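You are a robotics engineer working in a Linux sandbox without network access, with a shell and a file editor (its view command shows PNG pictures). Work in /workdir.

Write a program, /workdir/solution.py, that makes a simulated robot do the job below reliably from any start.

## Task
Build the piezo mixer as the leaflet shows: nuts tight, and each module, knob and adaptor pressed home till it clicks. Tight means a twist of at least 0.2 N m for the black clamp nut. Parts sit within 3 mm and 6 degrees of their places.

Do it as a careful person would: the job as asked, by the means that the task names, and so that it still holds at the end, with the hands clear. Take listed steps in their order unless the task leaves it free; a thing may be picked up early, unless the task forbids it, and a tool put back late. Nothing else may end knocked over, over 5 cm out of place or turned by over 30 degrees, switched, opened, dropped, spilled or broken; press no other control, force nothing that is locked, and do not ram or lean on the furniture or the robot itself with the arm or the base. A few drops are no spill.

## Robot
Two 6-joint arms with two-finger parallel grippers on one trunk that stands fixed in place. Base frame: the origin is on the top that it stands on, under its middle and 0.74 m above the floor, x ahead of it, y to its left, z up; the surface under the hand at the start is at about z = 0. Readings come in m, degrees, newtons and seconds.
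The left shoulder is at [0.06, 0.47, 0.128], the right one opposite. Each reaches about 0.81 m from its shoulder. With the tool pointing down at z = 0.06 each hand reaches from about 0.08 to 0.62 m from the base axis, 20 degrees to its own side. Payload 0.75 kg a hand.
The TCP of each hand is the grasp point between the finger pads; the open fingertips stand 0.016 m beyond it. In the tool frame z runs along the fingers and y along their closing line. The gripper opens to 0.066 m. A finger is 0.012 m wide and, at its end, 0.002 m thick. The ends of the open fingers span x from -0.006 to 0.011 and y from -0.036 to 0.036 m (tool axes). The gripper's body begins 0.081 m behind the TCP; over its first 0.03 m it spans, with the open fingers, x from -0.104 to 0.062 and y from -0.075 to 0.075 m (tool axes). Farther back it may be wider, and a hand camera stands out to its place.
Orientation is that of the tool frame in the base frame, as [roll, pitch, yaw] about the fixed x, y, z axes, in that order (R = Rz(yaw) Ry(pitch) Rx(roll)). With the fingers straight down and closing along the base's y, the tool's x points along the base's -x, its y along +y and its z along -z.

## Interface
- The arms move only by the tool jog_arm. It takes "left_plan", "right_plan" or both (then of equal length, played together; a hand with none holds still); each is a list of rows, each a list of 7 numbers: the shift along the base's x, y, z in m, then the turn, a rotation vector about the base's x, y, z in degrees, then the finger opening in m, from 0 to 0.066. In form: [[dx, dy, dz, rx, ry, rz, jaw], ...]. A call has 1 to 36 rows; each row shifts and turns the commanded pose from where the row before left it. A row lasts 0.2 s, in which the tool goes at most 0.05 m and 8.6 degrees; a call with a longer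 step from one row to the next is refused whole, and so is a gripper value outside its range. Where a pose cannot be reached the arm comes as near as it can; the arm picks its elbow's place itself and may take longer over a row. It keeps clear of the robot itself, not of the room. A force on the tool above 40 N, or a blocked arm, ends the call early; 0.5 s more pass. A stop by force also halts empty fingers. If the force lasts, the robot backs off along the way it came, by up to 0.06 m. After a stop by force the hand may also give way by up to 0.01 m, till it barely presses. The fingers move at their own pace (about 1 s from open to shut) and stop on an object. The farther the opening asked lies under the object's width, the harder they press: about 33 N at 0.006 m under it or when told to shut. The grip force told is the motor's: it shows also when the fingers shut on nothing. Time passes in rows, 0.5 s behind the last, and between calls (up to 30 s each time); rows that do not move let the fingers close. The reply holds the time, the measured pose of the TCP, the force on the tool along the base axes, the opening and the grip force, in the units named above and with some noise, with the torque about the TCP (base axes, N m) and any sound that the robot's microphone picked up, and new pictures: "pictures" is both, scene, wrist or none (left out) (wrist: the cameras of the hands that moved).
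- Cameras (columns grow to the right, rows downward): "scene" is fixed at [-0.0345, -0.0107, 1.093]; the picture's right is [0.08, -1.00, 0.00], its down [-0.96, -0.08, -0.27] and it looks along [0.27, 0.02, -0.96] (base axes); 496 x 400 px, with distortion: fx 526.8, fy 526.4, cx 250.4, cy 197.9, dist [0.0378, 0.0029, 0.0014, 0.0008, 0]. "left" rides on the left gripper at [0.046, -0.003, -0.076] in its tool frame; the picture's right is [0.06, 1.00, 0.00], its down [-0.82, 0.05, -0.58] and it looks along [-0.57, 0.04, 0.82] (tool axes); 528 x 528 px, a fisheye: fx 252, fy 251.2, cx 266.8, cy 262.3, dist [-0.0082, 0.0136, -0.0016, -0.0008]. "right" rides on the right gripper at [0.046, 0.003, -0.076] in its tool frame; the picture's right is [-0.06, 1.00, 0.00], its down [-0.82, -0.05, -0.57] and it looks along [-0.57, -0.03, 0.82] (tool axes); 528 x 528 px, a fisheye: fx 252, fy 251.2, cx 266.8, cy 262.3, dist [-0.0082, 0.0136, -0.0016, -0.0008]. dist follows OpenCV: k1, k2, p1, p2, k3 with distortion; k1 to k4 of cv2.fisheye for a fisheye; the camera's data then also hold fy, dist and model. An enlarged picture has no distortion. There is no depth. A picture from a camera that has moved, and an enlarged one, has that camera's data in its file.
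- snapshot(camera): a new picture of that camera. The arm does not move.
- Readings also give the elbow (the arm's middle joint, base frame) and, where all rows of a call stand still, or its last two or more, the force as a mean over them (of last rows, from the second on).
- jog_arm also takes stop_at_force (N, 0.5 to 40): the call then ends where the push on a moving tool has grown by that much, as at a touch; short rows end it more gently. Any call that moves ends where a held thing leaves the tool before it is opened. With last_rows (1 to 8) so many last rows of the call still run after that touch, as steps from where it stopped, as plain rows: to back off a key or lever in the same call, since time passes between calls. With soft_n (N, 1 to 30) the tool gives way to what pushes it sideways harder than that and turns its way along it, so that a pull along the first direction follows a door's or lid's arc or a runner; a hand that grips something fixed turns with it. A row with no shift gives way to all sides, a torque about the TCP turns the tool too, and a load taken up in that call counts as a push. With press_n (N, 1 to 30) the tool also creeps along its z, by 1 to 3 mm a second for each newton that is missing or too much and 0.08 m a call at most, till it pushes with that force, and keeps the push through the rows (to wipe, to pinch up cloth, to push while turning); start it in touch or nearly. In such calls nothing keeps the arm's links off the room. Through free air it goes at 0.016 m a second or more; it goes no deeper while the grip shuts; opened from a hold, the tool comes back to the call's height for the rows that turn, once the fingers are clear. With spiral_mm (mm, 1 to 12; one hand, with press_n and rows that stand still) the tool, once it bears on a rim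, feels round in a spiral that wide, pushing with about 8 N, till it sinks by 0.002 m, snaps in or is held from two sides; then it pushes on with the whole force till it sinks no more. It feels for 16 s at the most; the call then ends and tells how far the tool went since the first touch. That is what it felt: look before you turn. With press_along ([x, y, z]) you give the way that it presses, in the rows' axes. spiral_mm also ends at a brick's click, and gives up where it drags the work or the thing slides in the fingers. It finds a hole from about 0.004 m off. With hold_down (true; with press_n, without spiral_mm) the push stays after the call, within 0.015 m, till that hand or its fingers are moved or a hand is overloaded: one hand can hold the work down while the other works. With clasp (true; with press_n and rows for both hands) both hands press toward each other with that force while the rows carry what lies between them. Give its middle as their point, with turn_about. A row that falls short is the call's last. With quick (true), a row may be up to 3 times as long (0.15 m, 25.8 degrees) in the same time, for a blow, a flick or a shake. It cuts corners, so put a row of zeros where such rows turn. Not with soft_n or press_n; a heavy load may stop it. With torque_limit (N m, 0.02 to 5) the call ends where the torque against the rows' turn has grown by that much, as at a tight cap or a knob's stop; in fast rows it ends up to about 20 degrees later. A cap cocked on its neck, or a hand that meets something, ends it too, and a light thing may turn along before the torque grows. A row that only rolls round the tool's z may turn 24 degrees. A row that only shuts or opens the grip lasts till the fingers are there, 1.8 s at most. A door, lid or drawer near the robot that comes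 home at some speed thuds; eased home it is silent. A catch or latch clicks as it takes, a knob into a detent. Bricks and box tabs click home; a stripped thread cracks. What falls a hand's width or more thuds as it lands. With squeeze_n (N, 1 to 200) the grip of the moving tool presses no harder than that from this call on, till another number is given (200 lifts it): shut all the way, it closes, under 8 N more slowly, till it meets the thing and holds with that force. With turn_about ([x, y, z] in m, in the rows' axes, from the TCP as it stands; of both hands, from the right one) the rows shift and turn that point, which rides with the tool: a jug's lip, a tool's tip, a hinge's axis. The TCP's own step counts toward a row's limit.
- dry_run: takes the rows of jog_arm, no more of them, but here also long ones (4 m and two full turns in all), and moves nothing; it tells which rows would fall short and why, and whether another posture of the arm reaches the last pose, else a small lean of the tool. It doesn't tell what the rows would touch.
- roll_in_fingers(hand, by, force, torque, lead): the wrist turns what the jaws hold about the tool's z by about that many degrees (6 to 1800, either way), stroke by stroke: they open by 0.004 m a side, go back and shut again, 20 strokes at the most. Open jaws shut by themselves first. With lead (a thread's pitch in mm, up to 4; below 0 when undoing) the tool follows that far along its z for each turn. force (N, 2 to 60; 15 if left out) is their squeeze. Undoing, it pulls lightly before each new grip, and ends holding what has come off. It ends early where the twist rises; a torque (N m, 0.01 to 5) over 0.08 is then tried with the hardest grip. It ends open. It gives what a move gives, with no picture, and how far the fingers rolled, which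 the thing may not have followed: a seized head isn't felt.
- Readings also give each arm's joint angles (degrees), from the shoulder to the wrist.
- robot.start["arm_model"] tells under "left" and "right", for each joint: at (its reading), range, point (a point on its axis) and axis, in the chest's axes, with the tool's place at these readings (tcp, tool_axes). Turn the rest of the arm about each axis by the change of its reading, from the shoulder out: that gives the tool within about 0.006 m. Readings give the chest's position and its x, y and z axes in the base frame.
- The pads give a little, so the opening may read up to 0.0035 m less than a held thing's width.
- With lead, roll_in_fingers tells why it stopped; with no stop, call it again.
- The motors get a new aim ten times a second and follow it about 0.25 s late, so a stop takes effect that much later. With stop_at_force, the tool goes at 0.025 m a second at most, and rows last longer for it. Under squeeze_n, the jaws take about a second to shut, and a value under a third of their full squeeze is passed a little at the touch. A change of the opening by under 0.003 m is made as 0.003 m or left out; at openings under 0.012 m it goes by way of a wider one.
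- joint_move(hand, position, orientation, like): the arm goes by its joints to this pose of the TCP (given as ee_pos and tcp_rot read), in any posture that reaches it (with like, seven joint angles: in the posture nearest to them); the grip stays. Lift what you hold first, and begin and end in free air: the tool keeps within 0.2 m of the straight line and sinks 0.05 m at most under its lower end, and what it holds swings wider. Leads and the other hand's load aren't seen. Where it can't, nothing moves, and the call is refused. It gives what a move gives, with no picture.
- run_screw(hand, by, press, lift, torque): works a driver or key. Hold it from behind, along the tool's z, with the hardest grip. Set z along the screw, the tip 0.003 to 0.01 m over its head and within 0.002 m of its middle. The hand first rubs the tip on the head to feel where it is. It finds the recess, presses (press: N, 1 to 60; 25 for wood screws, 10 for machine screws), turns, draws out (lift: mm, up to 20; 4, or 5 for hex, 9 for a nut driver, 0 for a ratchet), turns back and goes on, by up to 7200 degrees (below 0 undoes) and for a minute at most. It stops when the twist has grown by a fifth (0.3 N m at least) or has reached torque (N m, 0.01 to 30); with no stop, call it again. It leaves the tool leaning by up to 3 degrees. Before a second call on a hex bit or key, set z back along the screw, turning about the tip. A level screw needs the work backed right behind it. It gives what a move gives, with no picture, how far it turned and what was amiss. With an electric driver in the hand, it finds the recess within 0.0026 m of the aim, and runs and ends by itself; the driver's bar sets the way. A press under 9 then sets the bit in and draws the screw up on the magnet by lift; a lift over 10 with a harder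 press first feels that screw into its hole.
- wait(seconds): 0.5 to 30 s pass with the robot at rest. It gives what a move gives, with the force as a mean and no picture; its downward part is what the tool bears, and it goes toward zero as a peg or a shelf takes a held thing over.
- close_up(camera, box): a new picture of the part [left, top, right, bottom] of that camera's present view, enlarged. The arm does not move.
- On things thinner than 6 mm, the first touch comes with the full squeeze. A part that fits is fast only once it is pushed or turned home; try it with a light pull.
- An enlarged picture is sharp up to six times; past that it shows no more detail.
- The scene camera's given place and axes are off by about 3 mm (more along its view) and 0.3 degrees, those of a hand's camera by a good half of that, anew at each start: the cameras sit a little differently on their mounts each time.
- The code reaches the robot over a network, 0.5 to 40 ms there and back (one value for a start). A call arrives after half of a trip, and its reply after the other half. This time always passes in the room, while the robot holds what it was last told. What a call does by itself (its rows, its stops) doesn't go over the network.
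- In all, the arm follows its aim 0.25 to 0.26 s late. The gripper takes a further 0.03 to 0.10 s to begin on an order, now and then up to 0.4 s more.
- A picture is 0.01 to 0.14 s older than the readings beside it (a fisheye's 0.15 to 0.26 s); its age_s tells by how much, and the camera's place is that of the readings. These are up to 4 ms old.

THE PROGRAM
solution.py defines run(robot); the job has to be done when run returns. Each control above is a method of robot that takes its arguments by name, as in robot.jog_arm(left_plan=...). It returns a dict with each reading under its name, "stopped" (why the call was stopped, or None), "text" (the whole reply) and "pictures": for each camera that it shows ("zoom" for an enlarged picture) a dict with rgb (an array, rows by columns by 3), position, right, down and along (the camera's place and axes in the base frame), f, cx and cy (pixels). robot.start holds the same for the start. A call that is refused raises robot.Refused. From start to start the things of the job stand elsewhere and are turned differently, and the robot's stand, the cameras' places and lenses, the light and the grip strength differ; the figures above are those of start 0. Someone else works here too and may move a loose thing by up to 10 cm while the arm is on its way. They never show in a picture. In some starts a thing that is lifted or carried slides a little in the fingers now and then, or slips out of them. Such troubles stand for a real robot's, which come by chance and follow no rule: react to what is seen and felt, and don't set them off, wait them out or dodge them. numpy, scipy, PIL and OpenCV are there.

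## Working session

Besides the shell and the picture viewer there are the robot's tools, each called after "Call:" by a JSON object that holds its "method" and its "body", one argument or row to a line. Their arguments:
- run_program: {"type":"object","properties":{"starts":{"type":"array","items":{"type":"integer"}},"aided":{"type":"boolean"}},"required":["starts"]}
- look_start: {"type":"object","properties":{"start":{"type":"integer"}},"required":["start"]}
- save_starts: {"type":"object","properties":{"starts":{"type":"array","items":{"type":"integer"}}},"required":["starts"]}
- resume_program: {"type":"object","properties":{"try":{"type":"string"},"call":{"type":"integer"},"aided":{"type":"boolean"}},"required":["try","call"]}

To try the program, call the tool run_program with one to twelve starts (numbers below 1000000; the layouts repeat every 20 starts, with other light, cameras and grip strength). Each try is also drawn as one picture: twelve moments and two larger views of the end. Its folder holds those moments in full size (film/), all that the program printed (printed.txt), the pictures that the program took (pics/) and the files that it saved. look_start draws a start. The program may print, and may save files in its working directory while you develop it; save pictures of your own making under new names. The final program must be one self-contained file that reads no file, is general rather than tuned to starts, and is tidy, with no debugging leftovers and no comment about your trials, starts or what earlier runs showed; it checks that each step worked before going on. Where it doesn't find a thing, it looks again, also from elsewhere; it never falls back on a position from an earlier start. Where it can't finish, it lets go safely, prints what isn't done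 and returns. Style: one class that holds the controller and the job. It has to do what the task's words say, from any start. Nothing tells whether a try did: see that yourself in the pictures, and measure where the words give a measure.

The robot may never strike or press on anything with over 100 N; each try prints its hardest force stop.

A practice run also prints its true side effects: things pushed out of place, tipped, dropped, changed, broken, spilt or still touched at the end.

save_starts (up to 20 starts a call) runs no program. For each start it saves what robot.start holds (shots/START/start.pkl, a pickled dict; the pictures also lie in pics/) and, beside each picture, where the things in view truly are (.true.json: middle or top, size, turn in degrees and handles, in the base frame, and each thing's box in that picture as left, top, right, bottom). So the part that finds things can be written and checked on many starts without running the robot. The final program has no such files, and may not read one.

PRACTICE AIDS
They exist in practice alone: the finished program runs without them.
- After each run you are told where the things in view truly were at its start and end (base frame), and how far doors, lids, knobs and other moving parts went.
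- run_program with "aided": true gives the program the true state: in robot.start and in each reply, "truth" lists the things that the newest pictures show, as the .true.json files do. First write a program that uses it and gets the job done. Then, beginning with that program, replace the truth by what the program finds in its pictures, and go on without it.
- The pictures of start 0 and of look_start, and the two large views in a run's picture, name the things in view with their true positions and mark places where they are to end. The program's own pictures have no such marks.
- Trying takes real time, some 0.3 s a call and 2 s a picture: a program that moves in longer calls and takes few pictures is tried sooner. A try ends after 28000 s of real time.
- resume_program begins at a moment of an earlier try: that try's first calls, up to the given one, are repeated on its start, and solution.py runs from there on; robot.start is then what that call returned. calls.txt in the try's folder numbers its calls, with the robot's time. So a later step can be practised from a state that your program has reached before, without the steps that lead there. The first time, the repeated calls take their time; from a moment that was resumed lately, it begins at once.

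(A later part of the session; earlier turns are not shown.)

```bash
cd /workdir && sed -n 900,1340p solution.py
```

```text
        here = shifted(intended(arm), (arm.pose - intended(arm))[2, 3] * Z)
        arm.meant, arm.way = joints(arm, here) - arm.error[:6], np.array([0, 1, 1, 0, -1, 0])
        aim = command(arm, leverage(arm, joints(arm, here), here[:3, 3] - 15 * Z) @ effort / STIFFNESS)
        self.send(arm, [*between(arm.aim, aim, 4, 0.7), aim])

    def push(self, arm, most, depth):
        """Push straight down, harder and harder, until it clicks or the force or depth is at its most; then ease off."""
        effort, floor = -4 * Z, arm.pose[2, 3] - depth
        while effort[2] > -most - 15 and arm.force[2] < most and arm.pose[2, 3] > floor and not self.clicked:
            effort += np.r_[0.4 * arm.force[:2], -min(4, most + 1 - arm.force[2])]
            self.bear(arm, effort)
        if self.clicked:
            effort[2] = max(effort[2], -25)
            self.bear(arm, effort)
        self.bear(arm, effort + np.r_[0.4 * arm.force[:2], max(arm.force[2] - 3, 0)])

    def route(self, arm, goal):
        """A joint path to a pose that keeps clear of everything, rising and drawing in as far as it has to."""
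        if slack(arm, goal) < -2:
            raise Setback(f"the {arm.side} hand cannot reach that far")
        things = self.things(arm.held)
        ends = [arm.pose, goal]
        tight = [min(self.room(arm, end, things) - 3, 20) for end in ends]
        best = -18, None
        for rise, draw in ((0, 0), (40, 0), (40, 25), (90, 0), (90, 50), (10, 60), (60, 120), (140, 100), (10, 150),
                           (100, 220), (200, 200)):
            bends = [shifted(end, rise * Z - unit((end[:3, 3] - arm.shoulder) * (1, 1, 0))
                             * np.clip(np.hypot(*(end[:2, 3] - arm.shoulder[:2])) - 260, 0, draw)) for end in ends]
            if best[0] >= 0 or rise and min(slack(arm, bend) for bend in bends) < -3:
                continue
            stops = [joints(arm, stop) for stop in (ends[0], *bends, ends[1])]
            path = np.vstack([np.linspace(a, b, 1 + int(np.ceil(np.abs(b - a) @ STRIDE)))[1:]
                              for a, b in zip(stops, stops[1:])])
            spare = 0
            for tool in (links(arm, q)[3] for q in path):
                if spare > best[0]:
                    room = self.room(arm, tool, things)
                    wanted = min(20, *(least + 0.15 * np.linalg.norm((tool - end)[:3, 3]) for least, end in zip(tight, ends)))
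                    spare = min(spare, room - wanted if room > min(*tight, 4) else -np.inf)
            if spare > best[0]:
                best = spare, path
        if best[1] is None:
            raise Setback(f"the {arm.side} hand has no free way")
        return best[1]

    def travel(self, arm, goal):
        """Take a hand through free air to a pose, after parking the other one."""
        for other in self.arms.values():
            if other is not arm and not other.parked:
                self.park(other)
        arm.parked = False
        self.follow(arm, self.route(arm, goal))
        self.learn(arm, 0.6)

    def park(self, arm):
        self.follow(arm, self.route(arm, hand_pose(arm.shoulder + (220, -60 * arm.sign, 110), -15 * arm.sign)))
        arm.parked = True

    def set_jaw(self, arm, opening, **options):
        arm.jaw = float(np.clip(opening, 0, OPEN))
        self.send(arm, [arm.aim], **options)

    # ------------------------------------------------------------ pictures

    def picture(self, arm, points=None, margin=1.15):
        """A picture from a hand's camera: all of it, or enlarged around some points."""
        if points is None:
            view = view_of(self.call("snapshot", camera=arm.side)["pictures"][arm.side])
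        else:
            size = arm.lens.size
            pixels = project(arm.lens, carry(inverse(arm.pose @ arm.mount), points))
            low, high = np.clip([pixels.min(axis=0), pixels.max(axis=0)], 0, size)
            half = size / 2 * np.clip((margin * (high - low) / size).max(), 1 / 6, 0.6)
            middle = np.clip((low + high) / 2, half, size - half)
            box = np.round(np.r_[middle - half, middle + half]).astype(int).tolist()
            view = view_of(self.call("close_up", camera=arm.side, box=box)["pictures"]["zoom"])
        view.given = view.pose
        view.pose = true_camera(arm, arm.read, view.given, arm.error)
        view.others = [(finger_shape(arm.gap), arm.pose)]
        return view

    def view_from_above(self, arm, target, away, yaw=0.0, lean=0.0, ahead=0.0):
        """Bring a hand's camera over a point, tipping the hand as far as reach and room require.

        ahead is the angle by which the point lies off the fingers' direction, toward the picture's middle.
        """
        across = np.cross(unit((target - arm.shoulder) * (1, 1, 0)), Z)
        for tip, nearer in sorted(itertools.product((0, 6, 12, 18, 24, 32, -10, -20), (1, 0.85)),
                                  key=lambda way: abs(way[0]) - 100 * way[1]):
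            tool = pose(turn=tip * across) @ hand_pose((0, 0, 0), yaw, lean)
            sight = (tool @ pose(turn=-ahead * Y))[:3, 2]
            tool = shifted(tool, target - away * nearer * sight - (tool @ arm.mount)[:3, 3])
            if slack(arm, tool) > 4 and self.room(arm, tool, self.things(arm.held)) > 20:
                self.travel(arm, tool)
                return True
        return False

    def search(self, view, solid, guesses, reach, spread, others=(), keep=6):
        """Slide a shape over a picture from each guess, by up to reach mm, and fit it at the best places."""
        back = inverse(view.pose)
        others = [*view.others, *others]
        pixels = reach * view.focal[0] / np.linalg.norm((back @ guesses[0])[:3, 3])
        shrink = max(1, round(pixels / 16))
        found = [(score, view.pose @ frame, guess) for guess in guesses for score, frame in slide_edges(
            view, solid, back @ guess, [(s, back @ f) for s, f in others], pixels, shrink)]
        found.sort(key=lambda item: -item[0])
        reaches = np.geomspace(2 + 3 * shrink, 2, 7)
        return best_of(*(fit_edges([(view, others)], solid, level(view, frame, guess), spread, reaches, guess)
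                         for _, frame, guess in found[:keep]))

    def solve_arms(self):
        """The joint offsets and the console's pose that explain best where the cameras saw the console."""
        arms = list(self.arms.values())
        sigma = np.r_[np.tile([1, 1, 1, 3, 2, 3, 1.7, 1.7, 1.7, 0.2, 0.2, 0.2], 2), 50, 50, 0.3, 0.05, 0.05, 10]
        guess = pose((*self.console[:2, 3], CONSOLE_TOP), heading(self.console[:3, 0]) * Z)

        def residuals(x):
            console = guess @ pose(x[24:27], x[27:])
            misses = [offset(true_camera(arm, read, read, x[12 * i:12 * i + 12]), console @ tool)
                      / np.repeat([0.4, 0.13], 3) for i, arm in enumerate(arms) for read, tool in arm.fixes]
            return np.concatenate([x / sigma, *(miss / (1 + miss @ miss / 40) ** 0.25 for miss in misses)])

        x = least_squares(residuals, np.r_[arms[0].error, arms[1].error, np.zeros(6)], x_scale=sigma, max_nfev=10).x
        self.console = guess @ pose(x[24:27], x[27:])
        for i, arm in enumerate(arms):
            arm.error = x[12 * i:12 * i + 12]
            arm.pose = true_pose(arm, arm.read, arm.error)

    def sure(self, fit, least=0.55):
        """Whether a fit is good enough. After setbacks less is asked, as the light may hide some edges."""
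        return fit.share > least - 0.03 * min(self.setbacks, 5)

    def find_console(self, arm):
        """Look for the console all over the middle of the table."""
        best, spread = NO_FIT, [60, 60, 1.5, 0.3, 0.3, 6] if arm.fixes else [60, 60, 15, 5, 5, 6]
        for x, y in ((320, 50), (260, 120), (380, 120)):
            self.view_from_above(arm, np.array([x, y * arm.sign, CONSOLE_TOP]), 290, -15 * arm.sign)
            guesses = [pose((x + dx, dy, CONSOLE_TOP), yaw * Z)
                       for dx in (0, -70, 70) for dy in (0, -80, 80) for yaw in range(-30, 31, 5)]
            fit = self.search(self.picture(arm), self.built, guesses, 45, spread, self.loose(), 10)
            best = max(best, fit, key=lambda fit: fit.share)
            if best.share > 0.7:
                break
        if not self.sure(best, 0.5):
            raise Setback("the console is not to be seen")
        return best.pose

    def calibrate(self, arm):
        """Learn where a hand truly is by looking at the console from several sides."""
        self.console = self.find_console(arm)
        for yaw, lean, y, away in ((0, 10, 40, 240), (-110, -10, 40, 190), (-20, 28, 70, 180), (80, 10, 50, 180),
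                                   (130, 22, 70, 180), (-30, -18, 0, 180), (-70, 15, 80, 170), (30, 0, 90, 170)):
            target = carry(self.console, (-10, y * arm.sign, 0))
            if len(arm.fixes) >= 6 or not self.view_from_above(arm, target, away, yaw * arm.sign, lean):
                continue
            view = self.picture(arm, target + [(x, y, 0) for x in (-65, 70) for y in (-80, 80)], 1.0)
            fit = self.search(view, self.built, [self.console @ pose(turn=turn * Z) for turn in (0, -2, 2)], 16,
                              [20] * 3 + [8] * 3)
            if fit.share > 0.7:
                arm.fixes.append((arm.read, inverse(fit.pose) @ view.pose @ inverse(view.given) @ arm.read))
                self.solve_arms()
                self.mat = self.console @ pose((-10, 0, MAT_TOP - CONSOLE_TOP))
                self.leaflet = self.mat @ pose((172, 0, -MAT_TOP), 25 * Y)
        if len(arm.fixes) < 4:
            raise Setback(f"the {arm.side} camera did not see the console well enough")

    # ------------------------------------------------------------ finding the parts

    def ground(self, start, direction):
        """Where a ray first meets the table or something fixed on it."""
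        fixed = [(self.built, self.console), (MAT, self.mat)]
        hits = [cast(solid, carry(inverse(frame), start), direction[None] @ frame[:3, :3]).min()
                for solid, frame in fixed]
        return start + direction * min(*hits, start[2] / max(-direction[2], 1e-3))

    def in_the_way(self, view, at, but=None):
        """The things around a point that may hide what lies there."""
        return view.others + [(solid, frame) for solid, frame in self.things(but) if solid is not MAT
                              and distance(solid, carry(inverse(frame), [at]))[0] < 90]

    def identify(self, view, at, kind, reach):
        """The best fit of a part of some kind, however it lies, near a point."""
        others = self.in_the_way(view, at)
        floors = {round(self.ground(at + (dx, dy, 100), -Z)[2]) for dx in (-6, 6) for dy in (-6, 6)}
        lies = [shifted(lie, (*at[:2], floor)) for floor in {min(floors), max(floors)} for lie in kind.lies]
        rough = self.search(view, kind.rough, lies, reach, [60, 60, 4, 12, 12, 12], others, 8)
        if not rough.share:
            return rough
        if kind is MODULE and rough.share > 0.3:
            pivot = pose(carry(rough.pose, kind.shape.middle))
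            rolls = [pivot @ pose(turn=yaw * Z) @ pose(turn=roll * rough.pose[:3, 0]) @ inverse(pivot) @ rough.pose
                     for roll in range(-24, 25, 8) for yaw in (0, 180)]
            starts = [shifted(roll, rise * unit(view.pose[:3, 3] - at)) for roll in rolls for rise in (-6, 0, 6)]
            rough = best_of(rough, self.search(view, kind.rough, starts, 10, [10, 10, 4, 6, 6, 6], others))
        start = knob_way_up(view, rough.pose) if kind is KNOB else rough.pose
        return best_of(*(fit_edges([(view, others)], kind.shape, start @ pose(turn=spin * Z), [5, 5, 3, 8, 8, 8], (4, 3, 2, 2))
                         for spin in ((0, 180) if kind is MODULE else (0,))))

    def note_colour(self, part, view, frame):
        if part.kind.painted:
            others = self.in_the_way(view, frame[:3, 3], part)
            tint = tint_of(painted_pixels(view, part.kind.shape, frame, part.kind.painted, others))
            part.tint = np.maximum(part.tint, tint)

    def add_part(self, kind, fit):
        """Enter a part that was seen, unless a better find takes up its place."""
        middle = carry(fit.pose, [kind.shape.middle])
        rivals = [part for part in self.parts if distance(part.kind.shape, carry(inverse(part.pose), middle))[0] < 2
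                  or distance(kind.shape, carry(inverse(fit.pose) @ part.pose, [part.kind.shape.middle]))[0] < 2]
        part = SimpleNamespace(kind=kind, pose=fit.pose, score=fit.score, tint=np.zeros(4),
                               width=0, misses=0, pushes=0, fast=False)
        if all(rival.score < fit.score for rival in rivals):
            self.parts = [other for other in self.parts if not any(other is rival for rival in rivals)] + [part]
        return part

    def nearest_arm(self, at):
        return min(self.arms.values(), key=lambda arm: np.linalg.norm(at - arm.shoulder) + 80 * arm.parked)

    def looks_at(self, at, radius):
        """Close pictures of a place from one side after another."""
        arm = self.nearest_arm(at)
        if arm.jaw < OPEN:
            self.set_jaw(arm, OPEN)
        for turn in np.roll((40, -40, -120, 120, 0, 180), -self.setbacks):
            if self.view_from_above(arm, at, 190, wrapped(heading(at - arm.shoulder) + turn), ahead=18):
                yield self.picture(arm, at + radius * np.array([X, -X, Y, -Y]), 1.0)

    def examine(self, at, kinds):
        """Find out what lies near a point. A part counts if its shape fits the pictures from two sides."""
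        looks = self.looks_at(at + 10 * Z, 10 + 1.3 * max(kind.shape.radius for kind in kinds))
        views, finds = [], []
        for view in itertools.islice(looks, 2):
            views.append(view)
            fits = [(kind, self.identify(view, at, kind, 6 + 0.75 * kind.shape.radius)) for kind in kinds]
            finds += [(kind, fit) for kind, fit in fits if fit.share > 0.52]
            if not finds:
                return
        verdicts = []
        for kind, fit in finds:
            fits = [fit]
            for view in views + views[::-1][1:]:
                fits.append(self.refine([view], kind.shape, fits[-1].pose, [2, 2, 2, 4, 4, 4], 3))
            shares, score = [fit.share for fit in fits[-2:]], fits[-2].score + fits[-1].score
            if len(views) == 2 and min(shares) > 0.55 and np.mean(shares) > 0.66 and score > 3.5 * kind.shape.radius:
                verdicts.append((score, kind, fits[-2:]))
        if verdicts:
            score, kind, fits = max(verdicts, key=lambda verdict: verdict[0])
            part = self.add_part(kind, SimpleNamespace(pose=max(fits, key=lambda fit: fit.score).pose, score=score))
            for view, fit in zip(views, fits[::-1]):
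                self.note_colour(part, view, fit.pose)

    def sights(self, view, on_console=False):
        """The places in a picture from above that show something not accounted for."""
        skip = (MAT, LEAFLET, self.built) if on_console else (MAT, LEAFLET)
        unknown = lambda: free_mask(view, [thing for thing in self.things() if not any(thing[0] is s for s in skip)], 10)
        free = free_mask(view, view.others, 2) * free_mask(view, [(LEAFLET, self.leaflet)], 15)
        corners = corner_map(view, free * unknown(), 5)
        for _ in range(40):
            row, column = np.unravel_index(corners.argmax(), corners.shape)
            if corners[row, column] < 0.13:
                break
            cv2.circle(corners, (int(column), int(row)), 10, 0, -1)
            ray = view.pose[:3, :3] @ rays(view, (column, row))[0]
            at = self.ground(view.pose[:3, 3], ray)
            if (-90 < at[0] < 680 and abs(at[1]) < 550 and angle_between(ray, -Z) < 42
                    and all(np.linalg.norm(at - other) > 14 for other in self.examined)):
                self.examined.append(at)
                yield at
                corners *= unknown()

    def find_long(self, solid, guess, tops):
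        """Look for the bar or the rack at a pose, then all around it, and then closely where it seems to be."""
        arm, best = self.nearest_arm(guess[:3, 3]), NO_FIT
        for away, reach, turn in ((250, 25, 6), (300, 110, 30), (250, 15, 3)):
            self.view_from_above(arm, guess[:3, 3], away, ahead=10)
            view = self.picture(arm, carry(guess, solid.edges[:, :3]), 1.2) if reach < 30 else self.picture(arm)
            guesses = [pose((*guess[:2, 3], top), (heading(guess[:3, 0]) + yaw) * Z)
                       for top in tops for yaw in range(-turn, turn + 1, 3)]
            fit = self.search(view, solid, guesses, reach, [reach, reach, 1.5, 1, 0.5, 4], [(self.built, self.console)],
                              6 * len(tops))
            if reach < 30:
                best = max(best, fit, key=lambda fit: fit.share)
            elif fit.share:
                guess = fit.pose
            if best.share > 0.68:
                break
        return best if self.sure(best, 0.62) else NO_FIT

    def find_bar(self):
        """Find the bar behind the console: on its supports, on the mat or on the table."""
        fit = self.find_long(BAR.shape, self.console @ pose((124, 0, -17.5)), (MAT_TOP + 18, MAT_TOP + 12, 12))
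        if fit.share:
            self.add_part(BAR, fit)

    def find_rack(self):
        """Find the rack; the adaptors that are known to stand in it go with it."""
        fit = self.find_long(RACK, self.rack, (MAT_TOP + 28,))
        if fit.share:
            for part in self.parts:
                if part.kind is ADAPTOR and distance(RACK, carry(inverse(self.rack), [part.pose[:3, 3]]))[0] < 4:
                    part.pose = fit.pose @ inverse(self.rack) @ part.pose
            self.rack = fit.pose

    def stations(self, wide):
        """The places over which the cameras are held to search the table, and by which hand."""
        far = self.mat[0, 3] + 150
        rows = [(x, 280) for x in np.linspace(far, 80, 3)]
        if wide:
            rows = [(x, y) for x in np.linspace(40, far + 60, 4) for y in (110, 400)]
        return [(arm, np.array([x, y * arm.sign, 10])) for arm in self.arms.values() for x, y in rows]

    def survey(self):
        views = []
        for arm in self.arms.values():
            self.calibrate(arm)
            views += [self.picture(arm) for other, place in self.stations(False)
                      if other is arm and self.view_from_above(arm, place, 330)]
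        self.rack = self.console @ pose((-125, 0, -7.5))
        for y in RACK_HOLES:
            self.add_part(ADAPTOR, SimpleNamespace(pose=self.rack @ pose(y * Y), score=0))
        self.find_rack()
        self.find_bar()
        fit = fit_edges([(view, view.others) for view in views], LEAFLET, self.leaflet, [12, 15, 1, 0.3, 3, 2],
                        np.geomspace(22, 2, 9))
        self.leaflet = fit.pose
        for view in views[::-1]:
            for at in self.sights(view):
                self.examine(at, (MODULE, KNOB, NUT))

    def look_into(self, kind, socket):
        """Enter the part that stands in a seat or in the rack, if there is one."""
        for view in itertools.islice(self.looks_at(socket[:3, 3] + 15 * Z, 10 + 1.3 * kind.shape.radius), 2):
            fit = self.fit_in_socket([view], kind, socket)
            if self.sure(fit, 0.65):
                return self.note_colour(self.add_part(kind, fit), view, fit.pose)

    def leads(self, kind, near):
        """Places at which a missing part may lie, from the likeliest on.

        Right beside other things a part does not stand out, so the ground around a point is gone over in any case.
        """
        by_distance = lambda places: sorted(places, key=lambda place: np.linalg.norm(place[1] - near))
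        places = [(self.nearest_arm(near), near), *by_distance(self.stations(False)), *by_distance(self.stations(True))]
        for arm, place in places:
            if self.view_from_above(arm, place, 300, (0, 40, -40)[self.setbacks % 3]):
                self.set_jaw(arm, OPEN)
                view = self.picture(arm)
                yield from self.sights(view)
                if place is near:
                    for dx, dy in itertools.product((0, 1, -1), repeat=2):
                        yield self.ground(near + (8 + kind.shape.radius) * np.array([dx, dy, 0]) + 100 * Z, -Z)
                if np.linalg.norm(place - self.console[:3, 3]) < 220:
                    yield from self.sights(view, on_console=True)

    def hunt(self, kind):
        """Search until each empty seat of a kind has its part, beginning where one went missing."""
        near = (self.console[:3, 3] if self.last_seen is None else self.last_seen) * (1, 1, 0) + 10 * Z
        self.last_seen, self.examined = None, []
        if np.linalg.norm(near[:2] - self.console[:2, 3]) < 160:
            self.console = self.find_console(self.nearest_arm(near))
        sockets = [self.console @ seat for seat in self.unfilled[kind.name].values()]
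        if kind is BAR:
            self.find_bar()
        if kind is ADAPTOR:
            self.find_rack()
            sockets += [self.rack @ pose(y * Y) for y in RACK_HOLES]
        for socket in sorted(sockets, key=lambda socket: np.linalg.norm(socket[:3, 3] - near)):
            close = np.linalg.norm(socket[:2, 3] - near[:2]) < 20 + 40 * self.setbacks
            taken = any(np.linalg.norm((part.pose - socket)[:2, 3]) < 6 for part in self.needed(kind))
            if close and not taken and self.lacking(kind):
                self.look_into(kind, socket)
        kinds = [kind] + [other for other in (MODULE, KNOB, NUT) if other is not kind and self.unfilled[other.name]]
        for at in self.leads(kind, near) if self.lacking(kind) else ():
            self.examine(at, kinds)
            if not self.lacking(kind):
                break

    # ------------------------------------------------------------ looking closely

    def details(self, arm, kind, frame, margin=1.3):
        """Enlarged pictures of a part; of a long one, its ends and its middle."""
        points = carry(frame, kind.rough.edges[:, :3])
        if kind is not BAR:
            return [self.picture(arm, points, margin)]
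        pieces = [points[np.abs(kind.rough.edges[:, 1] - y) < 30] for y in (-100, 0, 100)]
        camera = inverse(arm.pose @ arm.mount)
        return [self.picture(arm, piece, margin) for piece in pieces
                if in_picture(arm.lens, project(arm.lens, carry(camera, piece)), 12).mean() > 0.3]

    def refine(self, views, solid, start, spread, reach, but=None, axes=np.eye(4)):
        """Fit a shape near a pose. Bevels give false fits along the line of sight, so it is tried at three depths."""
        sights = [(view, self.in_the_way(view, start[:3, 3], but)) for view in views]
        ray = carry(start, solid.middle) - views[-1].pose[:3, 3]
        pixels = reach * views[-1].focal[0] / np.linalg.norm(ray)
        fit = fit_edges(sights, solid, start, spread, np.geomspace(max(pixels, 4), 2.5, 6), start, axes)
        return best_of(fit, *(fit_edges(sights, solid, shifted(fit.pose, depth * unit(ray)), spread, (5, 4, 3, 2.5), start, axes)
                              for depth in (-2, 2)))

    def scan(self, views, part, frames, spread, axes=np.eye(4)):
        """Fit a part wherever its outline matches best around some poses, at one depth after another."""
        solid, view, back = part.kind.shape, views[-1], inverse(views[-1].pose)
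        sights = [(view, self.in_the_way(view, part.pose[:3, 3], part)) for view in views]
        others = [(other, back @ frame) for other, frame in sights[-1][1]]
        ray = carry(part.pose, solid.middle) - view.pose[:3, 3]
        pixels = 8 * view.focal[0] / np.linalg.norm(ray)
        best = NO_FIT
        for depth in range(-10, 11, 2):
            matches = [match for frame in frames for match in slide_edges(
                view, solid, back @ shifted(frame, depth * unit(ray)), others, pixels, 2, 1)]
            if matches:
                start = view.pose @ max(matches, key=lambda match: match[0])[1]
                best = best_of(best, fit_edges(sights, solid, start, spread, (7, 5, 4, 3, 2.5), start, axes))
        return best

    def fit_near(self, views, part):
        """Fit a part that another hand, or this one from elsewhere, may have seen some millimetres off."""
        fit = self.refine(views, part.kind.shape, part.pose, [4, 4, 3, 3, 3, 5], 5, part)
        fit = best_of(fit, self.scan(views, part, [part.pose, pose(part.pose[:3, 3], fit.pose[:3, :3])], [3, 3, 3, 3, 3, 5]))
        return self.refine(views, part.kind.shape, fit.pose, [1, 1, 0.7, 0.7, 0.7, 1], 1, part)

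    def fit_in_socket(self, views, kind, socket, but=None):
        """Fit a part that stands in its seat or in the rack, however deep."""
        return best_of(*(self.refine(views, kind.shape, socket @ pose(height * Z), [0.8, 0.8, 3, 1.5, 1.5, 1], 2, but)
                         for height in np.arange(-4, kind.entry, 4)))

    def fit_held(self, views, part, tool):
        """Fit a held part where it was in the fingers, or where it may have slid or swung between their pads."""
        solid, pads, down = part.kind.shape, tool @ pose(10 * Z), unit(tool[2, :3] * (-1, 0, -1))
        still = best_of(*(self.refine(views, solid, shifted(part.pose, side * tool[:3, 1]), [1, 0.7, 1, 0.4, 1, 0.4], 1.5,
                                      part, tool) for side in (0, -1.3, 1.3)))
        starts = [pads @ pose(slide * down, swing * Y) @ inverse(pads) @ still.pose
                  for slide, swing in ((0, 0), (4, 0), (8, 0), (3, 8), (3, -8))]
        slid = best_of(*(self.refine(views, solid, start, PLAY, 2.5, part, tool) for start in starts),
                       self.scan(views, part, [part.pose], PLAY, tool))
        return slid if slid.score > 1.15 * still.score else still

    def check_hold(self, arm):
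        """Learn how a held part sits in the fingers; tells how far it has slid, or None if it is not to be seen."""
        part = arm.held
        views = self.details(arm, part.kind, part.pose, 1.25)
        fit = self.fit_held(views, part, arm.pose)
```

```bash
cd /workdir && sed -n 1340,1770p solution.py
```

```text
        fit = self.fit_held(views, part, arm.pose)
        if fit.share < 0.5:
            views = self.details(arm, part.kind, part.pose, 2)
            far = self.scan(views, part, [shifted(part.pose, slide * arm.pose[:3, 2]) for slide in (-14, 14)], PLAY, arm.pose)
            fit = far if far.share > 0.6 else fit
        if not self.sure(fit, 0.5):
            return None
        change = offset(part.pose, fit.pose)
        part.pose, arm.hold = fit.pose, inverse(fit.pose) @ arm.pose
        self.note_colour(part, views[-1], part.pose)
        return np.abs(change).max()

    def check_console(self, arm, seat):
        """Learn where the console stands as this hand sees it from here."""
        at = carry(self.console, (min(seat[0, 3], 25), seat[1, 3], 0))
        view = self.picture(arm, at + [(x, y, 0) for x in (-50, 50) for y in (-50, 50)], 1.0)
        around, start = moved(self.built, -seat[:3, 3]), self.console @ seat
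        fit = fit_edges([(view, view.others + self.loose())], around, start, [3, 3, 1.5, 0.3, 0.3, 1])
        if fit.share < 0.6:
            wider = self.search(view, around, [start @ pose(turn=yaw * Z) for yaw in (0, -3, 3)], 20,
                                [15, 15, 1.5, 0.3, 0.3, 3], self.loose())
            fit = wider if wider.score > 1.2 * fit.score else fit
        if not self.sure(fit, 0.45):
            self.console = self.find_console(arm)
            raise Setback("the console was not where it had been")
        self.console = fit.pose @ inverse(seat)

    # ------------------------------------------------------------ planning

    def seat_for(self, part):
        """The name of the empty seat that a part belongs in, if there is one."""
        seats = self.unfilled[part.kind.name]
        if part.kind.painted:
            return colour_of(part.tint) if colour_of(part.tint) in seats else None
        return min(seats, key=lambda name: np.linalg.norm((self.console @ seats[name] - part.pose)[:2, 3]), default=None)

    def needed(self, kind):
        return [part for part in self.parts if part.kind is kind and self.seat_for(part)]

    def lacking(self, kind):
        """Whether no part is known for one of the empty seats."""
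        found = self.needed(kind)
        return len({self.seat_for(part) for part in found} if kind.painted else found) < len(self.unfilled[kind.name])

    def miss(self, part):
        """The shift and turn from its seat to a part."""
        seat = self.seat_for(part)
        return offset(self.console @ part.kind.seats[seat], part.pose) if seat else np.full(6, np.inf)

    def entered(self, part):
        """Whether a part already sits in or on its seat."""
        miss = self.miss(part)
        return np.hypot(*miss[:2]) < 8 and -15 < miss[2] < part.kind.entry - 2 and angle_between(part.pose[:3, 2], Z) < 12

    def spots(self):
        """Level places at which a part may be set down."""
        on_mat = [(x, y * side, 0) for side in (1, -1) for x, y in (
            (-112, 125), (-112, 170), (-112, 225), (-50, 180), (-50, 250), (15, 190), (15, 260), (80, 200), (80, 270))]
        on_table = [(-215, y, -MAT_TOP) for y in (0, 50, -50, 110, -110, 180, -180)]
        return carry(self.mat, on_mat + on_table)

    def opening(self, arm, tool, width, things):
        """The room that the fingers have on their way to and from a grip, and the opening that leaves them most."""
        best = -np.inf, OPEN
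        nears = tool, shifted(tool, 25 * Z), *(tool @ pose(-back * Z) for back in (12, 28, APPROACH))
        for spare in SPARES:
            if best[0] < spare / 2:
                best = max(best, (min(spare / 2, *(self.room(arm, near, things, width + spare) for near in nears)), width + spare))
        return best

    def plan(self, part):
        """The first move on the cheapest way of a part to its seat, by way of other resting places if need be.

        Costs are kept for each rest, spin of the part, arm and grip. They begin as a matter of reach;
        room is checked only for those that the cheapest way would use, until one way has passed.
        """
        kind, arms, things = part.kind, list(self.arms.values()), self.things(part)
        if kind.round:
            part.pose = part.pose @ pose(turn=(heading(part.pose[2, :2]) - 90) * Z)
        holder = next((arm for arm in arms if arm.held is part), None)
        holds, widths = kind.holds, kind.widths
        if holder:
            holder.hold = inverse(part.pose) @ holder.pose
            holds, widths = np.array([holder.hold, *holds]), [part.width, *widths]
        seat = self.seat_for(part)
        rests = np.array([part.pose, self.console @ kind.seats[seat] if seat else part.pose,
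                          *(shifted(rest, spot) for spot in self.spots() for rest in kind.rests)])
        tools = rests[:, None, None] @ kind.spins[:, None] @ holds
        cost = np.stack([strain(arm, tools) for arm in arms], axis=2)
        cost[1] += ((tilt_of(tools[1]) / (1 if kind is NUT else 8)) ** 2)[:, None]
        cost[2:] += np.where(rests[2:, 2, 2] > 0.9, 0, 5)[:, None, None, None]
        for arm, tool in self.failures:
            alike = np.abs(tools - tool)
            cost[:, :, int(arm is arms[1])] += 15 * ((alike[..., :3, 3] < 15).all(axis=-1)
                                                     & (alike[..., :3, :3] < 0.4).all(axis=(-1, -2)))
        cramp = np.zeros(cost.shape)
        for grip, width in enumerate(widths):
            balls, rows = hand_balls(round(width + SPARES[0])), (kind.rests[:, None] @ kind.spins @ holds[grip])[..., 2, :]
            over_ground = (rows[..., :3] @ balls[:, :3].T + rows[..., 3:] - balls[:, 3]).min(axis=2)
            cramp[2:, :, :, grip] = np.tile(cramp_of(over_ground), (len(self.spots()), 1))[..., None]
        cost += cramp
        checked = np.zeros(cost.shape, bool)
        if holder:
            cost[0] = np.inf
            cost[0, 0, int(holder is arms[1]), 0], checked[0] = 0, True
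            cost[1, :, :, 0] += 0 if seat and part.misses < 2 else np.inf
        for _ in range(1500):
            way = cheapest_way(cost.min(axis=1).reshape(len(rests), -1), 12)
            if not way:
                return None
            total, ends = way
            ends = [(rest, cost[rest, :, hold // len(holds), hold % len(holds)].argmin(), *divmod(hold, len(holds)))
                    for rest, hold in ends]
            end = next((end for end in ends if not checked[end]), None)
            if end is None:
                (_, spin, side, grip), (rest, last_spin, _, _) = ends[:2]
                return SimpleNamespace(cost=total, arm=arms[side], hold=kind.spins[spin] @ holds[grip], width=widths[grip],
                                       goal=rests[rest] @ kind.spins[last_spin], seat=seat if rest == 1 else None)
            rest, spin, side, grip = end
            checked[end] = True
            outline = carry(rests[rest], kind.rough.edges[:, :3])
            if rest > 1 and clearance(np.column_stack([outline, np.zeros(len(outline))]),
                                      [thing for thing in things if thing[0] is not MAT]) < 14:
                cost[rest] = np.inf
                continue
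            room, _ = self.opening(arms[side], tools[rest, spin, grip], widths[grip], things)
            cost[end] += max(cramp_of(room) - cramp[end] - 0.2, 0)
        return None

    # ------------------------------------------------------------ handling

    def choose(self, kind):
        """The part of a kind that is easiest to fit next, and its first move."""
        if self.lacking(kind) and (self.last_seen is not None or not self.needed(kind)):
            self.hunt(kind)
        if not self.needed(kind):
            raise Setback(f"no {kind.name} is to be found")
        moves = [(move, part) for part in self.needed(kind) for move in [self.plan(part)] if move]
        if not moves:
            for part in self.needed(kind):
                self.lose(part)
            raise Setback(f"no hand can get at the {kind.name}")
        return min(moves, key=lambda item: item[0].cost - 100 * self.entered(item[1]))

    def take(self, kind):
        """Grip a part; it is lifted unless it already sits at its seat."""
        move, part = self.choose(kind)
        arm = move.arm
        self.attempt = arm, part.pose @ move.hold
        self.set_jaw(arm, self.opening(arm, part.pose @ move.hold, move.width, self.things(part))[1])
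        self.travel(arm, part.pose @ move.hold @ pose(-APPROACH * Z))
        views = self.details(arm, kind, part.pose)
        fit = self.fit_near(views, part)
        if not self.sure(fit):
            self.lose(part)
            raise Setback(f"the {kind.name} is not where it had been")
        part.pose = fit.pose
        self.note_colour(part, views[-1], part.pose)
        if np.hypot(*self.miss(part)[:2]) < 30:
            self.check_console(arm, kind.seats[self.seat_for(part)])
        tool = part.pose @ move.hold
        self.settle(arm, tool @ pose(-18 * Z), 0.8, 4)
        self.glide(arm, tool, 3)
        if offset(arm.pose, tool)[2] > 3 and arm.force[2] > 8:
            self.lose(part)
            raise Setback(f"the fingers met something on their way to the {kind.name}")
        if offset(arm.pose, tool)[2] > 1.2:
            self.glide(arm, tool @ pose(offset(arm.pose, tool)[2] * Z), 3)
        self.relax(arm)
        self.set_jaw(arm, 0)
        if arm.gap < move.width - 4:
            self.lose(part)
        if not -4 < arm.gap - move.width < 2 or offset(arm.pose, tool)[2] > 4:
            raise Setback(f"the fingers did not close well on the {kind.name}")
        grasped = inverse(arm.pose) @ part.pose
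        off_centre = carry(grasped, carry(move.hold, (2.5, 0, 11)))[1]
        arm.held, arm.hold = part, inverse(shifted(grasped, -off_centre * Y))
        part.width, part.misses = move.width, 0
        if not self.entered(part) or kind is BAR or part.pushes % 3 == 2 and kind is not NUT:
            part.fast = False
            self.glide(arm, shifted(upright(part.pose) @ arm.hold if self.entered(part) else arm.pose, LIFT * Z), 5)
            self.check_hold(arm)
        return arm

    def release(self, arm):
        """Open the fingers and draw them back."""
        part, arm.held = arm.held, None
        self.set_jaw(arm, self.opening(arm, arm.pose, part.width, self.things(part))[1])
        self.glide(arm, arm.pose @ pose(-APPROACH * Z), 6)

    def set_down(self, arm, depth):
        """Lower the held part until something bears it, and let go."""
        self.lower(arm, depth)
        self.bear(arm, np.zeros(3))
        self.release(arm)

    def deliver(self, arm):
        """Take the held part to its seat, or to a place from where it can be gripped better."""
        part, kind = arm.held, arm.held.kind
        if self.entered(part):
            return self.send_home(arm, self.seat_for(part))
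        move = self.plan(part)
        if not move and part.misses:
            part.misses = 0
            move = self.plan(part)
        if not move:
            self.set_down(arm, part.pose[2, 3] + 10)
            self.lose(part)
            raise Setback(f"there was no good place for the {kind.name}")
        self.attempt = arm, move.goal @ arm.hold
        self.travel(arm, shifted(move.goal, LIFT * Z) @ arm.hold)
        slide = self.check_hold(arm)
        if slide is None and move.seat:
            part.misses += 1
            raise Setback(f"the {kind.name} is not to be seen in the fingers")
        if slide and slide > 3:
            return None
        if not move.seat:
            self.settle(arm, shifted(move.goal, 12 * Z) @ arm.hold, 2, 2)
            return self.set_down(arm, 27)
        if self.seat_for(part) == move.seat or not kind.painted:
            self.check_console(arm, kind.seats[move.seat])
            self.enter(arm, move)
            self.send_home(arm, move.seat)

    def enter(self, arm, move):
        """Lower the held part into the mouth of its seat."""
        part, kind = arm.held, arm.held.kind
        seat = kind.seats[move.seat]
        spin = min(kind.spins, key=lambda spin: np.abs(offset(self.console @ seat @ spin, move.goal)[3:]).sum())
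        over = lambda height: self.console @ seat @ pose(height * Z) @ spin @ arm.hold
        height = lambda: offset(self.console @ seat, part.pose)[2]
        self.settle(arm, over(kind.entry + 10), 1, 2)
        self.check_hold(arm)
        self.check_console(arm, seat)
        self.settle(arm, over(kind.entry + 3.5), 0.35, 8)
        self.clicked = False
        self.glide(arm, over(kind.entry - 5.5), 1.5)
        if height() > kind.entry - 2.5 or arm.force[2] > 6.5:
            self.feel(arm, 2 if kind is BAR else 3)
        part.fast = self.clicked
        if height() > kind.entry - 2.5 and not part.fast:
            part.misses += 1
            self.glide(arm, over(LIFT), 5)
            raise Setback(f"the {kind.name} did not go in")
        if angle_between(part.pose[:3, 2], Z) > 1.5 and not part.fast:
            self.glide(arm, upright(part.pose) @ arm.hold, 1.5)
        if height() > 12:
            self.glide(arm, shifted(intended(arm), (11 - height()) * Z), 2)

    def regrip(self, arm, part):
        """Let go of a nut on its stud, turn the wrist back and grip it anew."""
        def grip(rise):
            stud = pose(part.pose[:3, 3], self.console[:3, :3])
            return stud @ hand_pose((0, 0, 23 + rise), heading(-arm.pose[:3, 0] @ stud[:3, :3]))

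        self.set_jaw(arm, part.width + 12)
        self.glide(arm, grip(8), 4)
        self.roll(arm, -STROKE / 2 - arm.meant[5])
        views = self.details(arm, NUT, part.pose, 1.4)
        fit = self.fit_near(views, part)
        if not self.sure(fit):
            self.lose(part)
            raise Setback("the clamp nut is not to be seen on its stud")
        self.console = shifted(self.console, (fit.pose - part.pose)[:3, 3] * (1, 1, 0))
        part.pose = fit.pose
        self.settle(arm, grip(0), 0.7, 3)
        self.relax(arm)
        self.set_jaw(arm, 0)
        if abs(arm.gap - part.width) > 4:
            raise Setback("the fingers did not close on the clamp nut")

    def twists(self, arm, part):
        """Turn a nut on by small steps while the grip lasts, and give the twist that it withstands at each."""
        for _ in range(5):
            if arm.gap > part.width - 3:
                self.roll(arm, 9)
                yield arm.twist

    def tighten(self, arm):
        """Run the held nut down its stud, stroke by stroke; tells whether it came tight."""
        self.lower(arm, 12)
        self.bear(arm, np.zeros(3))
        part, arm.held = arm.held, None
        hardest, stopped, tight = [0, 0], False, False
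        for _ in range(16):
            self.regrip(arm, part)
            firm = False
            for twist in self.twists(arm, part) if stopped else ():
                hardest, firm = sorted([*hardest, twist])[1:], firm or twist > 0.2
                tight = np.mean(hardest) > TWIST - 0.01 * min(self.setbacks, 5)
                if tight:
                    break
            if tight:
                break
            if not firm:
                stopped = self.roll(arm, STROKE / 2 - arm.meant[5], 12, torque_limit=0.15)
        arm.held, arm.hold = part, inverse(part.pose) @ arm.pose
        return tight

    def lay(self, arm, seat):
        """Let the held bar down its studs, with a nudge where it catches; lift it off again if it has missed one."""
        bar = arm.held
        for _ in range(2):
            self.lower(arm, 20)
            self.bear(arm, np.zeros(3))
            if self.miss(bar)[2] < 3:
                break
            self.push(arm, NUDGE, 5)
        self.check_hold(arm)
        self.check_console(arm, seat)
        holes = carry(inverse(self.console @ seat) @ bar.pose, [(0, y, 0) for _, y in STUDS])
        if np.abs(holes[:, 0]).max() > 3.5 or holes[:, 2].mean() > 5:
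            bar.misses += 1
            self.glide(arm, shifted(upright(bar.pose) @ arm.hold, LIFT * Z), 5)
            raise Setback("the locking bar did not go down on its studs")

    def click_in(self, arm, part, way):
        """Push a part home over the way that it still has to go."""
        self.clicked = part.fast
        try:
            self.push(arm, PUSH, way + 3)
        finally:
            part.fast = self.clicked

    def press_top(self, arm, part):
        """Press a part home with the tips of the shut fingers, which cannot slide down its sides."""
        opening, above = arm.jaw, intended(arm)
        tool = pose(carry(part.pose, part.kind.top), above[:3, :3]) @ pose((-2.5, 0, -16))
        self.set_jaw(arm, 0)
        self.settle(arm, shifted(tool, 7 * Z), 0.7, 4)
        self.lower(arm, 12)
        self.click_in(arm, part, self.miss(part)[2] + (arm.pose - tool)[2, 3] + 3)
        self.glide(arm, above, 6)
        self.set_jaw(arm, opening)

    def inspect(self, arm, part, seat):
        """Look how a part sits in its seat; tells whether it was to be seen there."""
        self.check_console(arm, seat)
        views = self.details(arm, part.kind, part.pose)
        fit = self.fit_in_socket(views, part.kind, self.console @ seat, part)
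        if self.sure(fit):
            part.pose = fit.pose
        return self.sure(fit)

    def send_home(self, arm, name):
        """Press, lay or screw the held part home, let go of it and see whether it sits right."""
        part, kind = arm.held, arm.held.kind
        seat = kind.seats[name]
        height = lambda: offset(self.console @ seat, part.pose)[2]
        part.pushes += 1
        if kind is NUT:
            part.fast = self.tighten(arm)
        elif kind is BAR:
            self.lay(arm, seat)
        else:
            self.click_in(arm, part, height())
        self.release(arm)
        seen = self.inspect(arm, part, seat)
        if seen and kind.top and not part.fast:
            self.press_top(arm, part)
            seen = self.inspect(arm, part, seat)
        if not seen:
            home = part.fast
        elif part.fast or kind is BAR:
            home = height() < 2.5
        else:
            home = height() < 1 and part.pushes > 1 and kind is not NUT
        if not home:
            raise Setback(f"the {kind.name} is not quite home")
        self.built = joined(self.built, moved(kind.rough, seat[:3, 3]))
        self.parts = [other for other in self.parts if other is not part]
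        del self.unfilled[kind.name][name]
        self.setbacks, self.failures = 0, []

    def recover(self):
        """Get a hand that has met trouble back into free air."""
        for arm in self.arms.values():
            if arm.parked or arm.held and self.entered(arm.held):
                continue
            if not arm.held:
                self.set_jaw(arm, max(arm.jaw, arm.gap + SPARES[1]))
            if self.room(arm, arm.pose, self.things(arm.held)) < 15 or np.linalg.norm(arm.force) > 15:
                self.glide(arm, shifted(arm.pose, LIFT * Z) if arm.held else arm.pose @ pose(-APPROACH * Z), 6)

    def step(self, kind):
        """Fit all parts of one kind."""
        troubled = False
        for _ in range(8 * len(kind.seats) + 20):
            if not self.unfilled[kind.name] or self.setbacks > 12:
                break
            try:
                if troubled:
                    self.recover()
                troubled, self.attempt = False, None
                self.deliver(next((arm for arm in self.arms.values() if arm.held), None) or self.take(kind))
            except Setback as setback:
                print(f"Trying again: {setback}.")
                troubled = True
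                self.setbacks += 1
                self.failures += [self.attempt] if self.attempt else []
        if self.unfilled[kind.name]:
            raise Setback(f"the next {kind.name} would not go on")

    def withdraw(self, arm):
        """Put down what a hand still holds and take it out of the way."""
        try:
            if arm.held:
                self.set_down(arm, 0 if self.entered(arm.held) else arm.held.pose[2, 3] + 10)
            self.park(arm)
        except Setback as setback:
            print(f"The {arm.side} hand stays where it is: {setback}.")

    def run(self):
        try:
            self.survey()
            for kind in STEPS:
                self.step(kind)
        except Setback as setback:
            print(f"Giving up: {setback}.")
        for arm in sorted(self.arms.values(), key=lambda arm: arm.parked):
            self.withdraw(arm)
        undone = [f"{kind} ({', '.join(seats)})" for kind, seats in self.unfilled.items() if seats]
        print("Not done: " + "; ".join(undone) if undone else "The mixer is built.")


def run(robot):
    MixerBuilder(robot).run()
```

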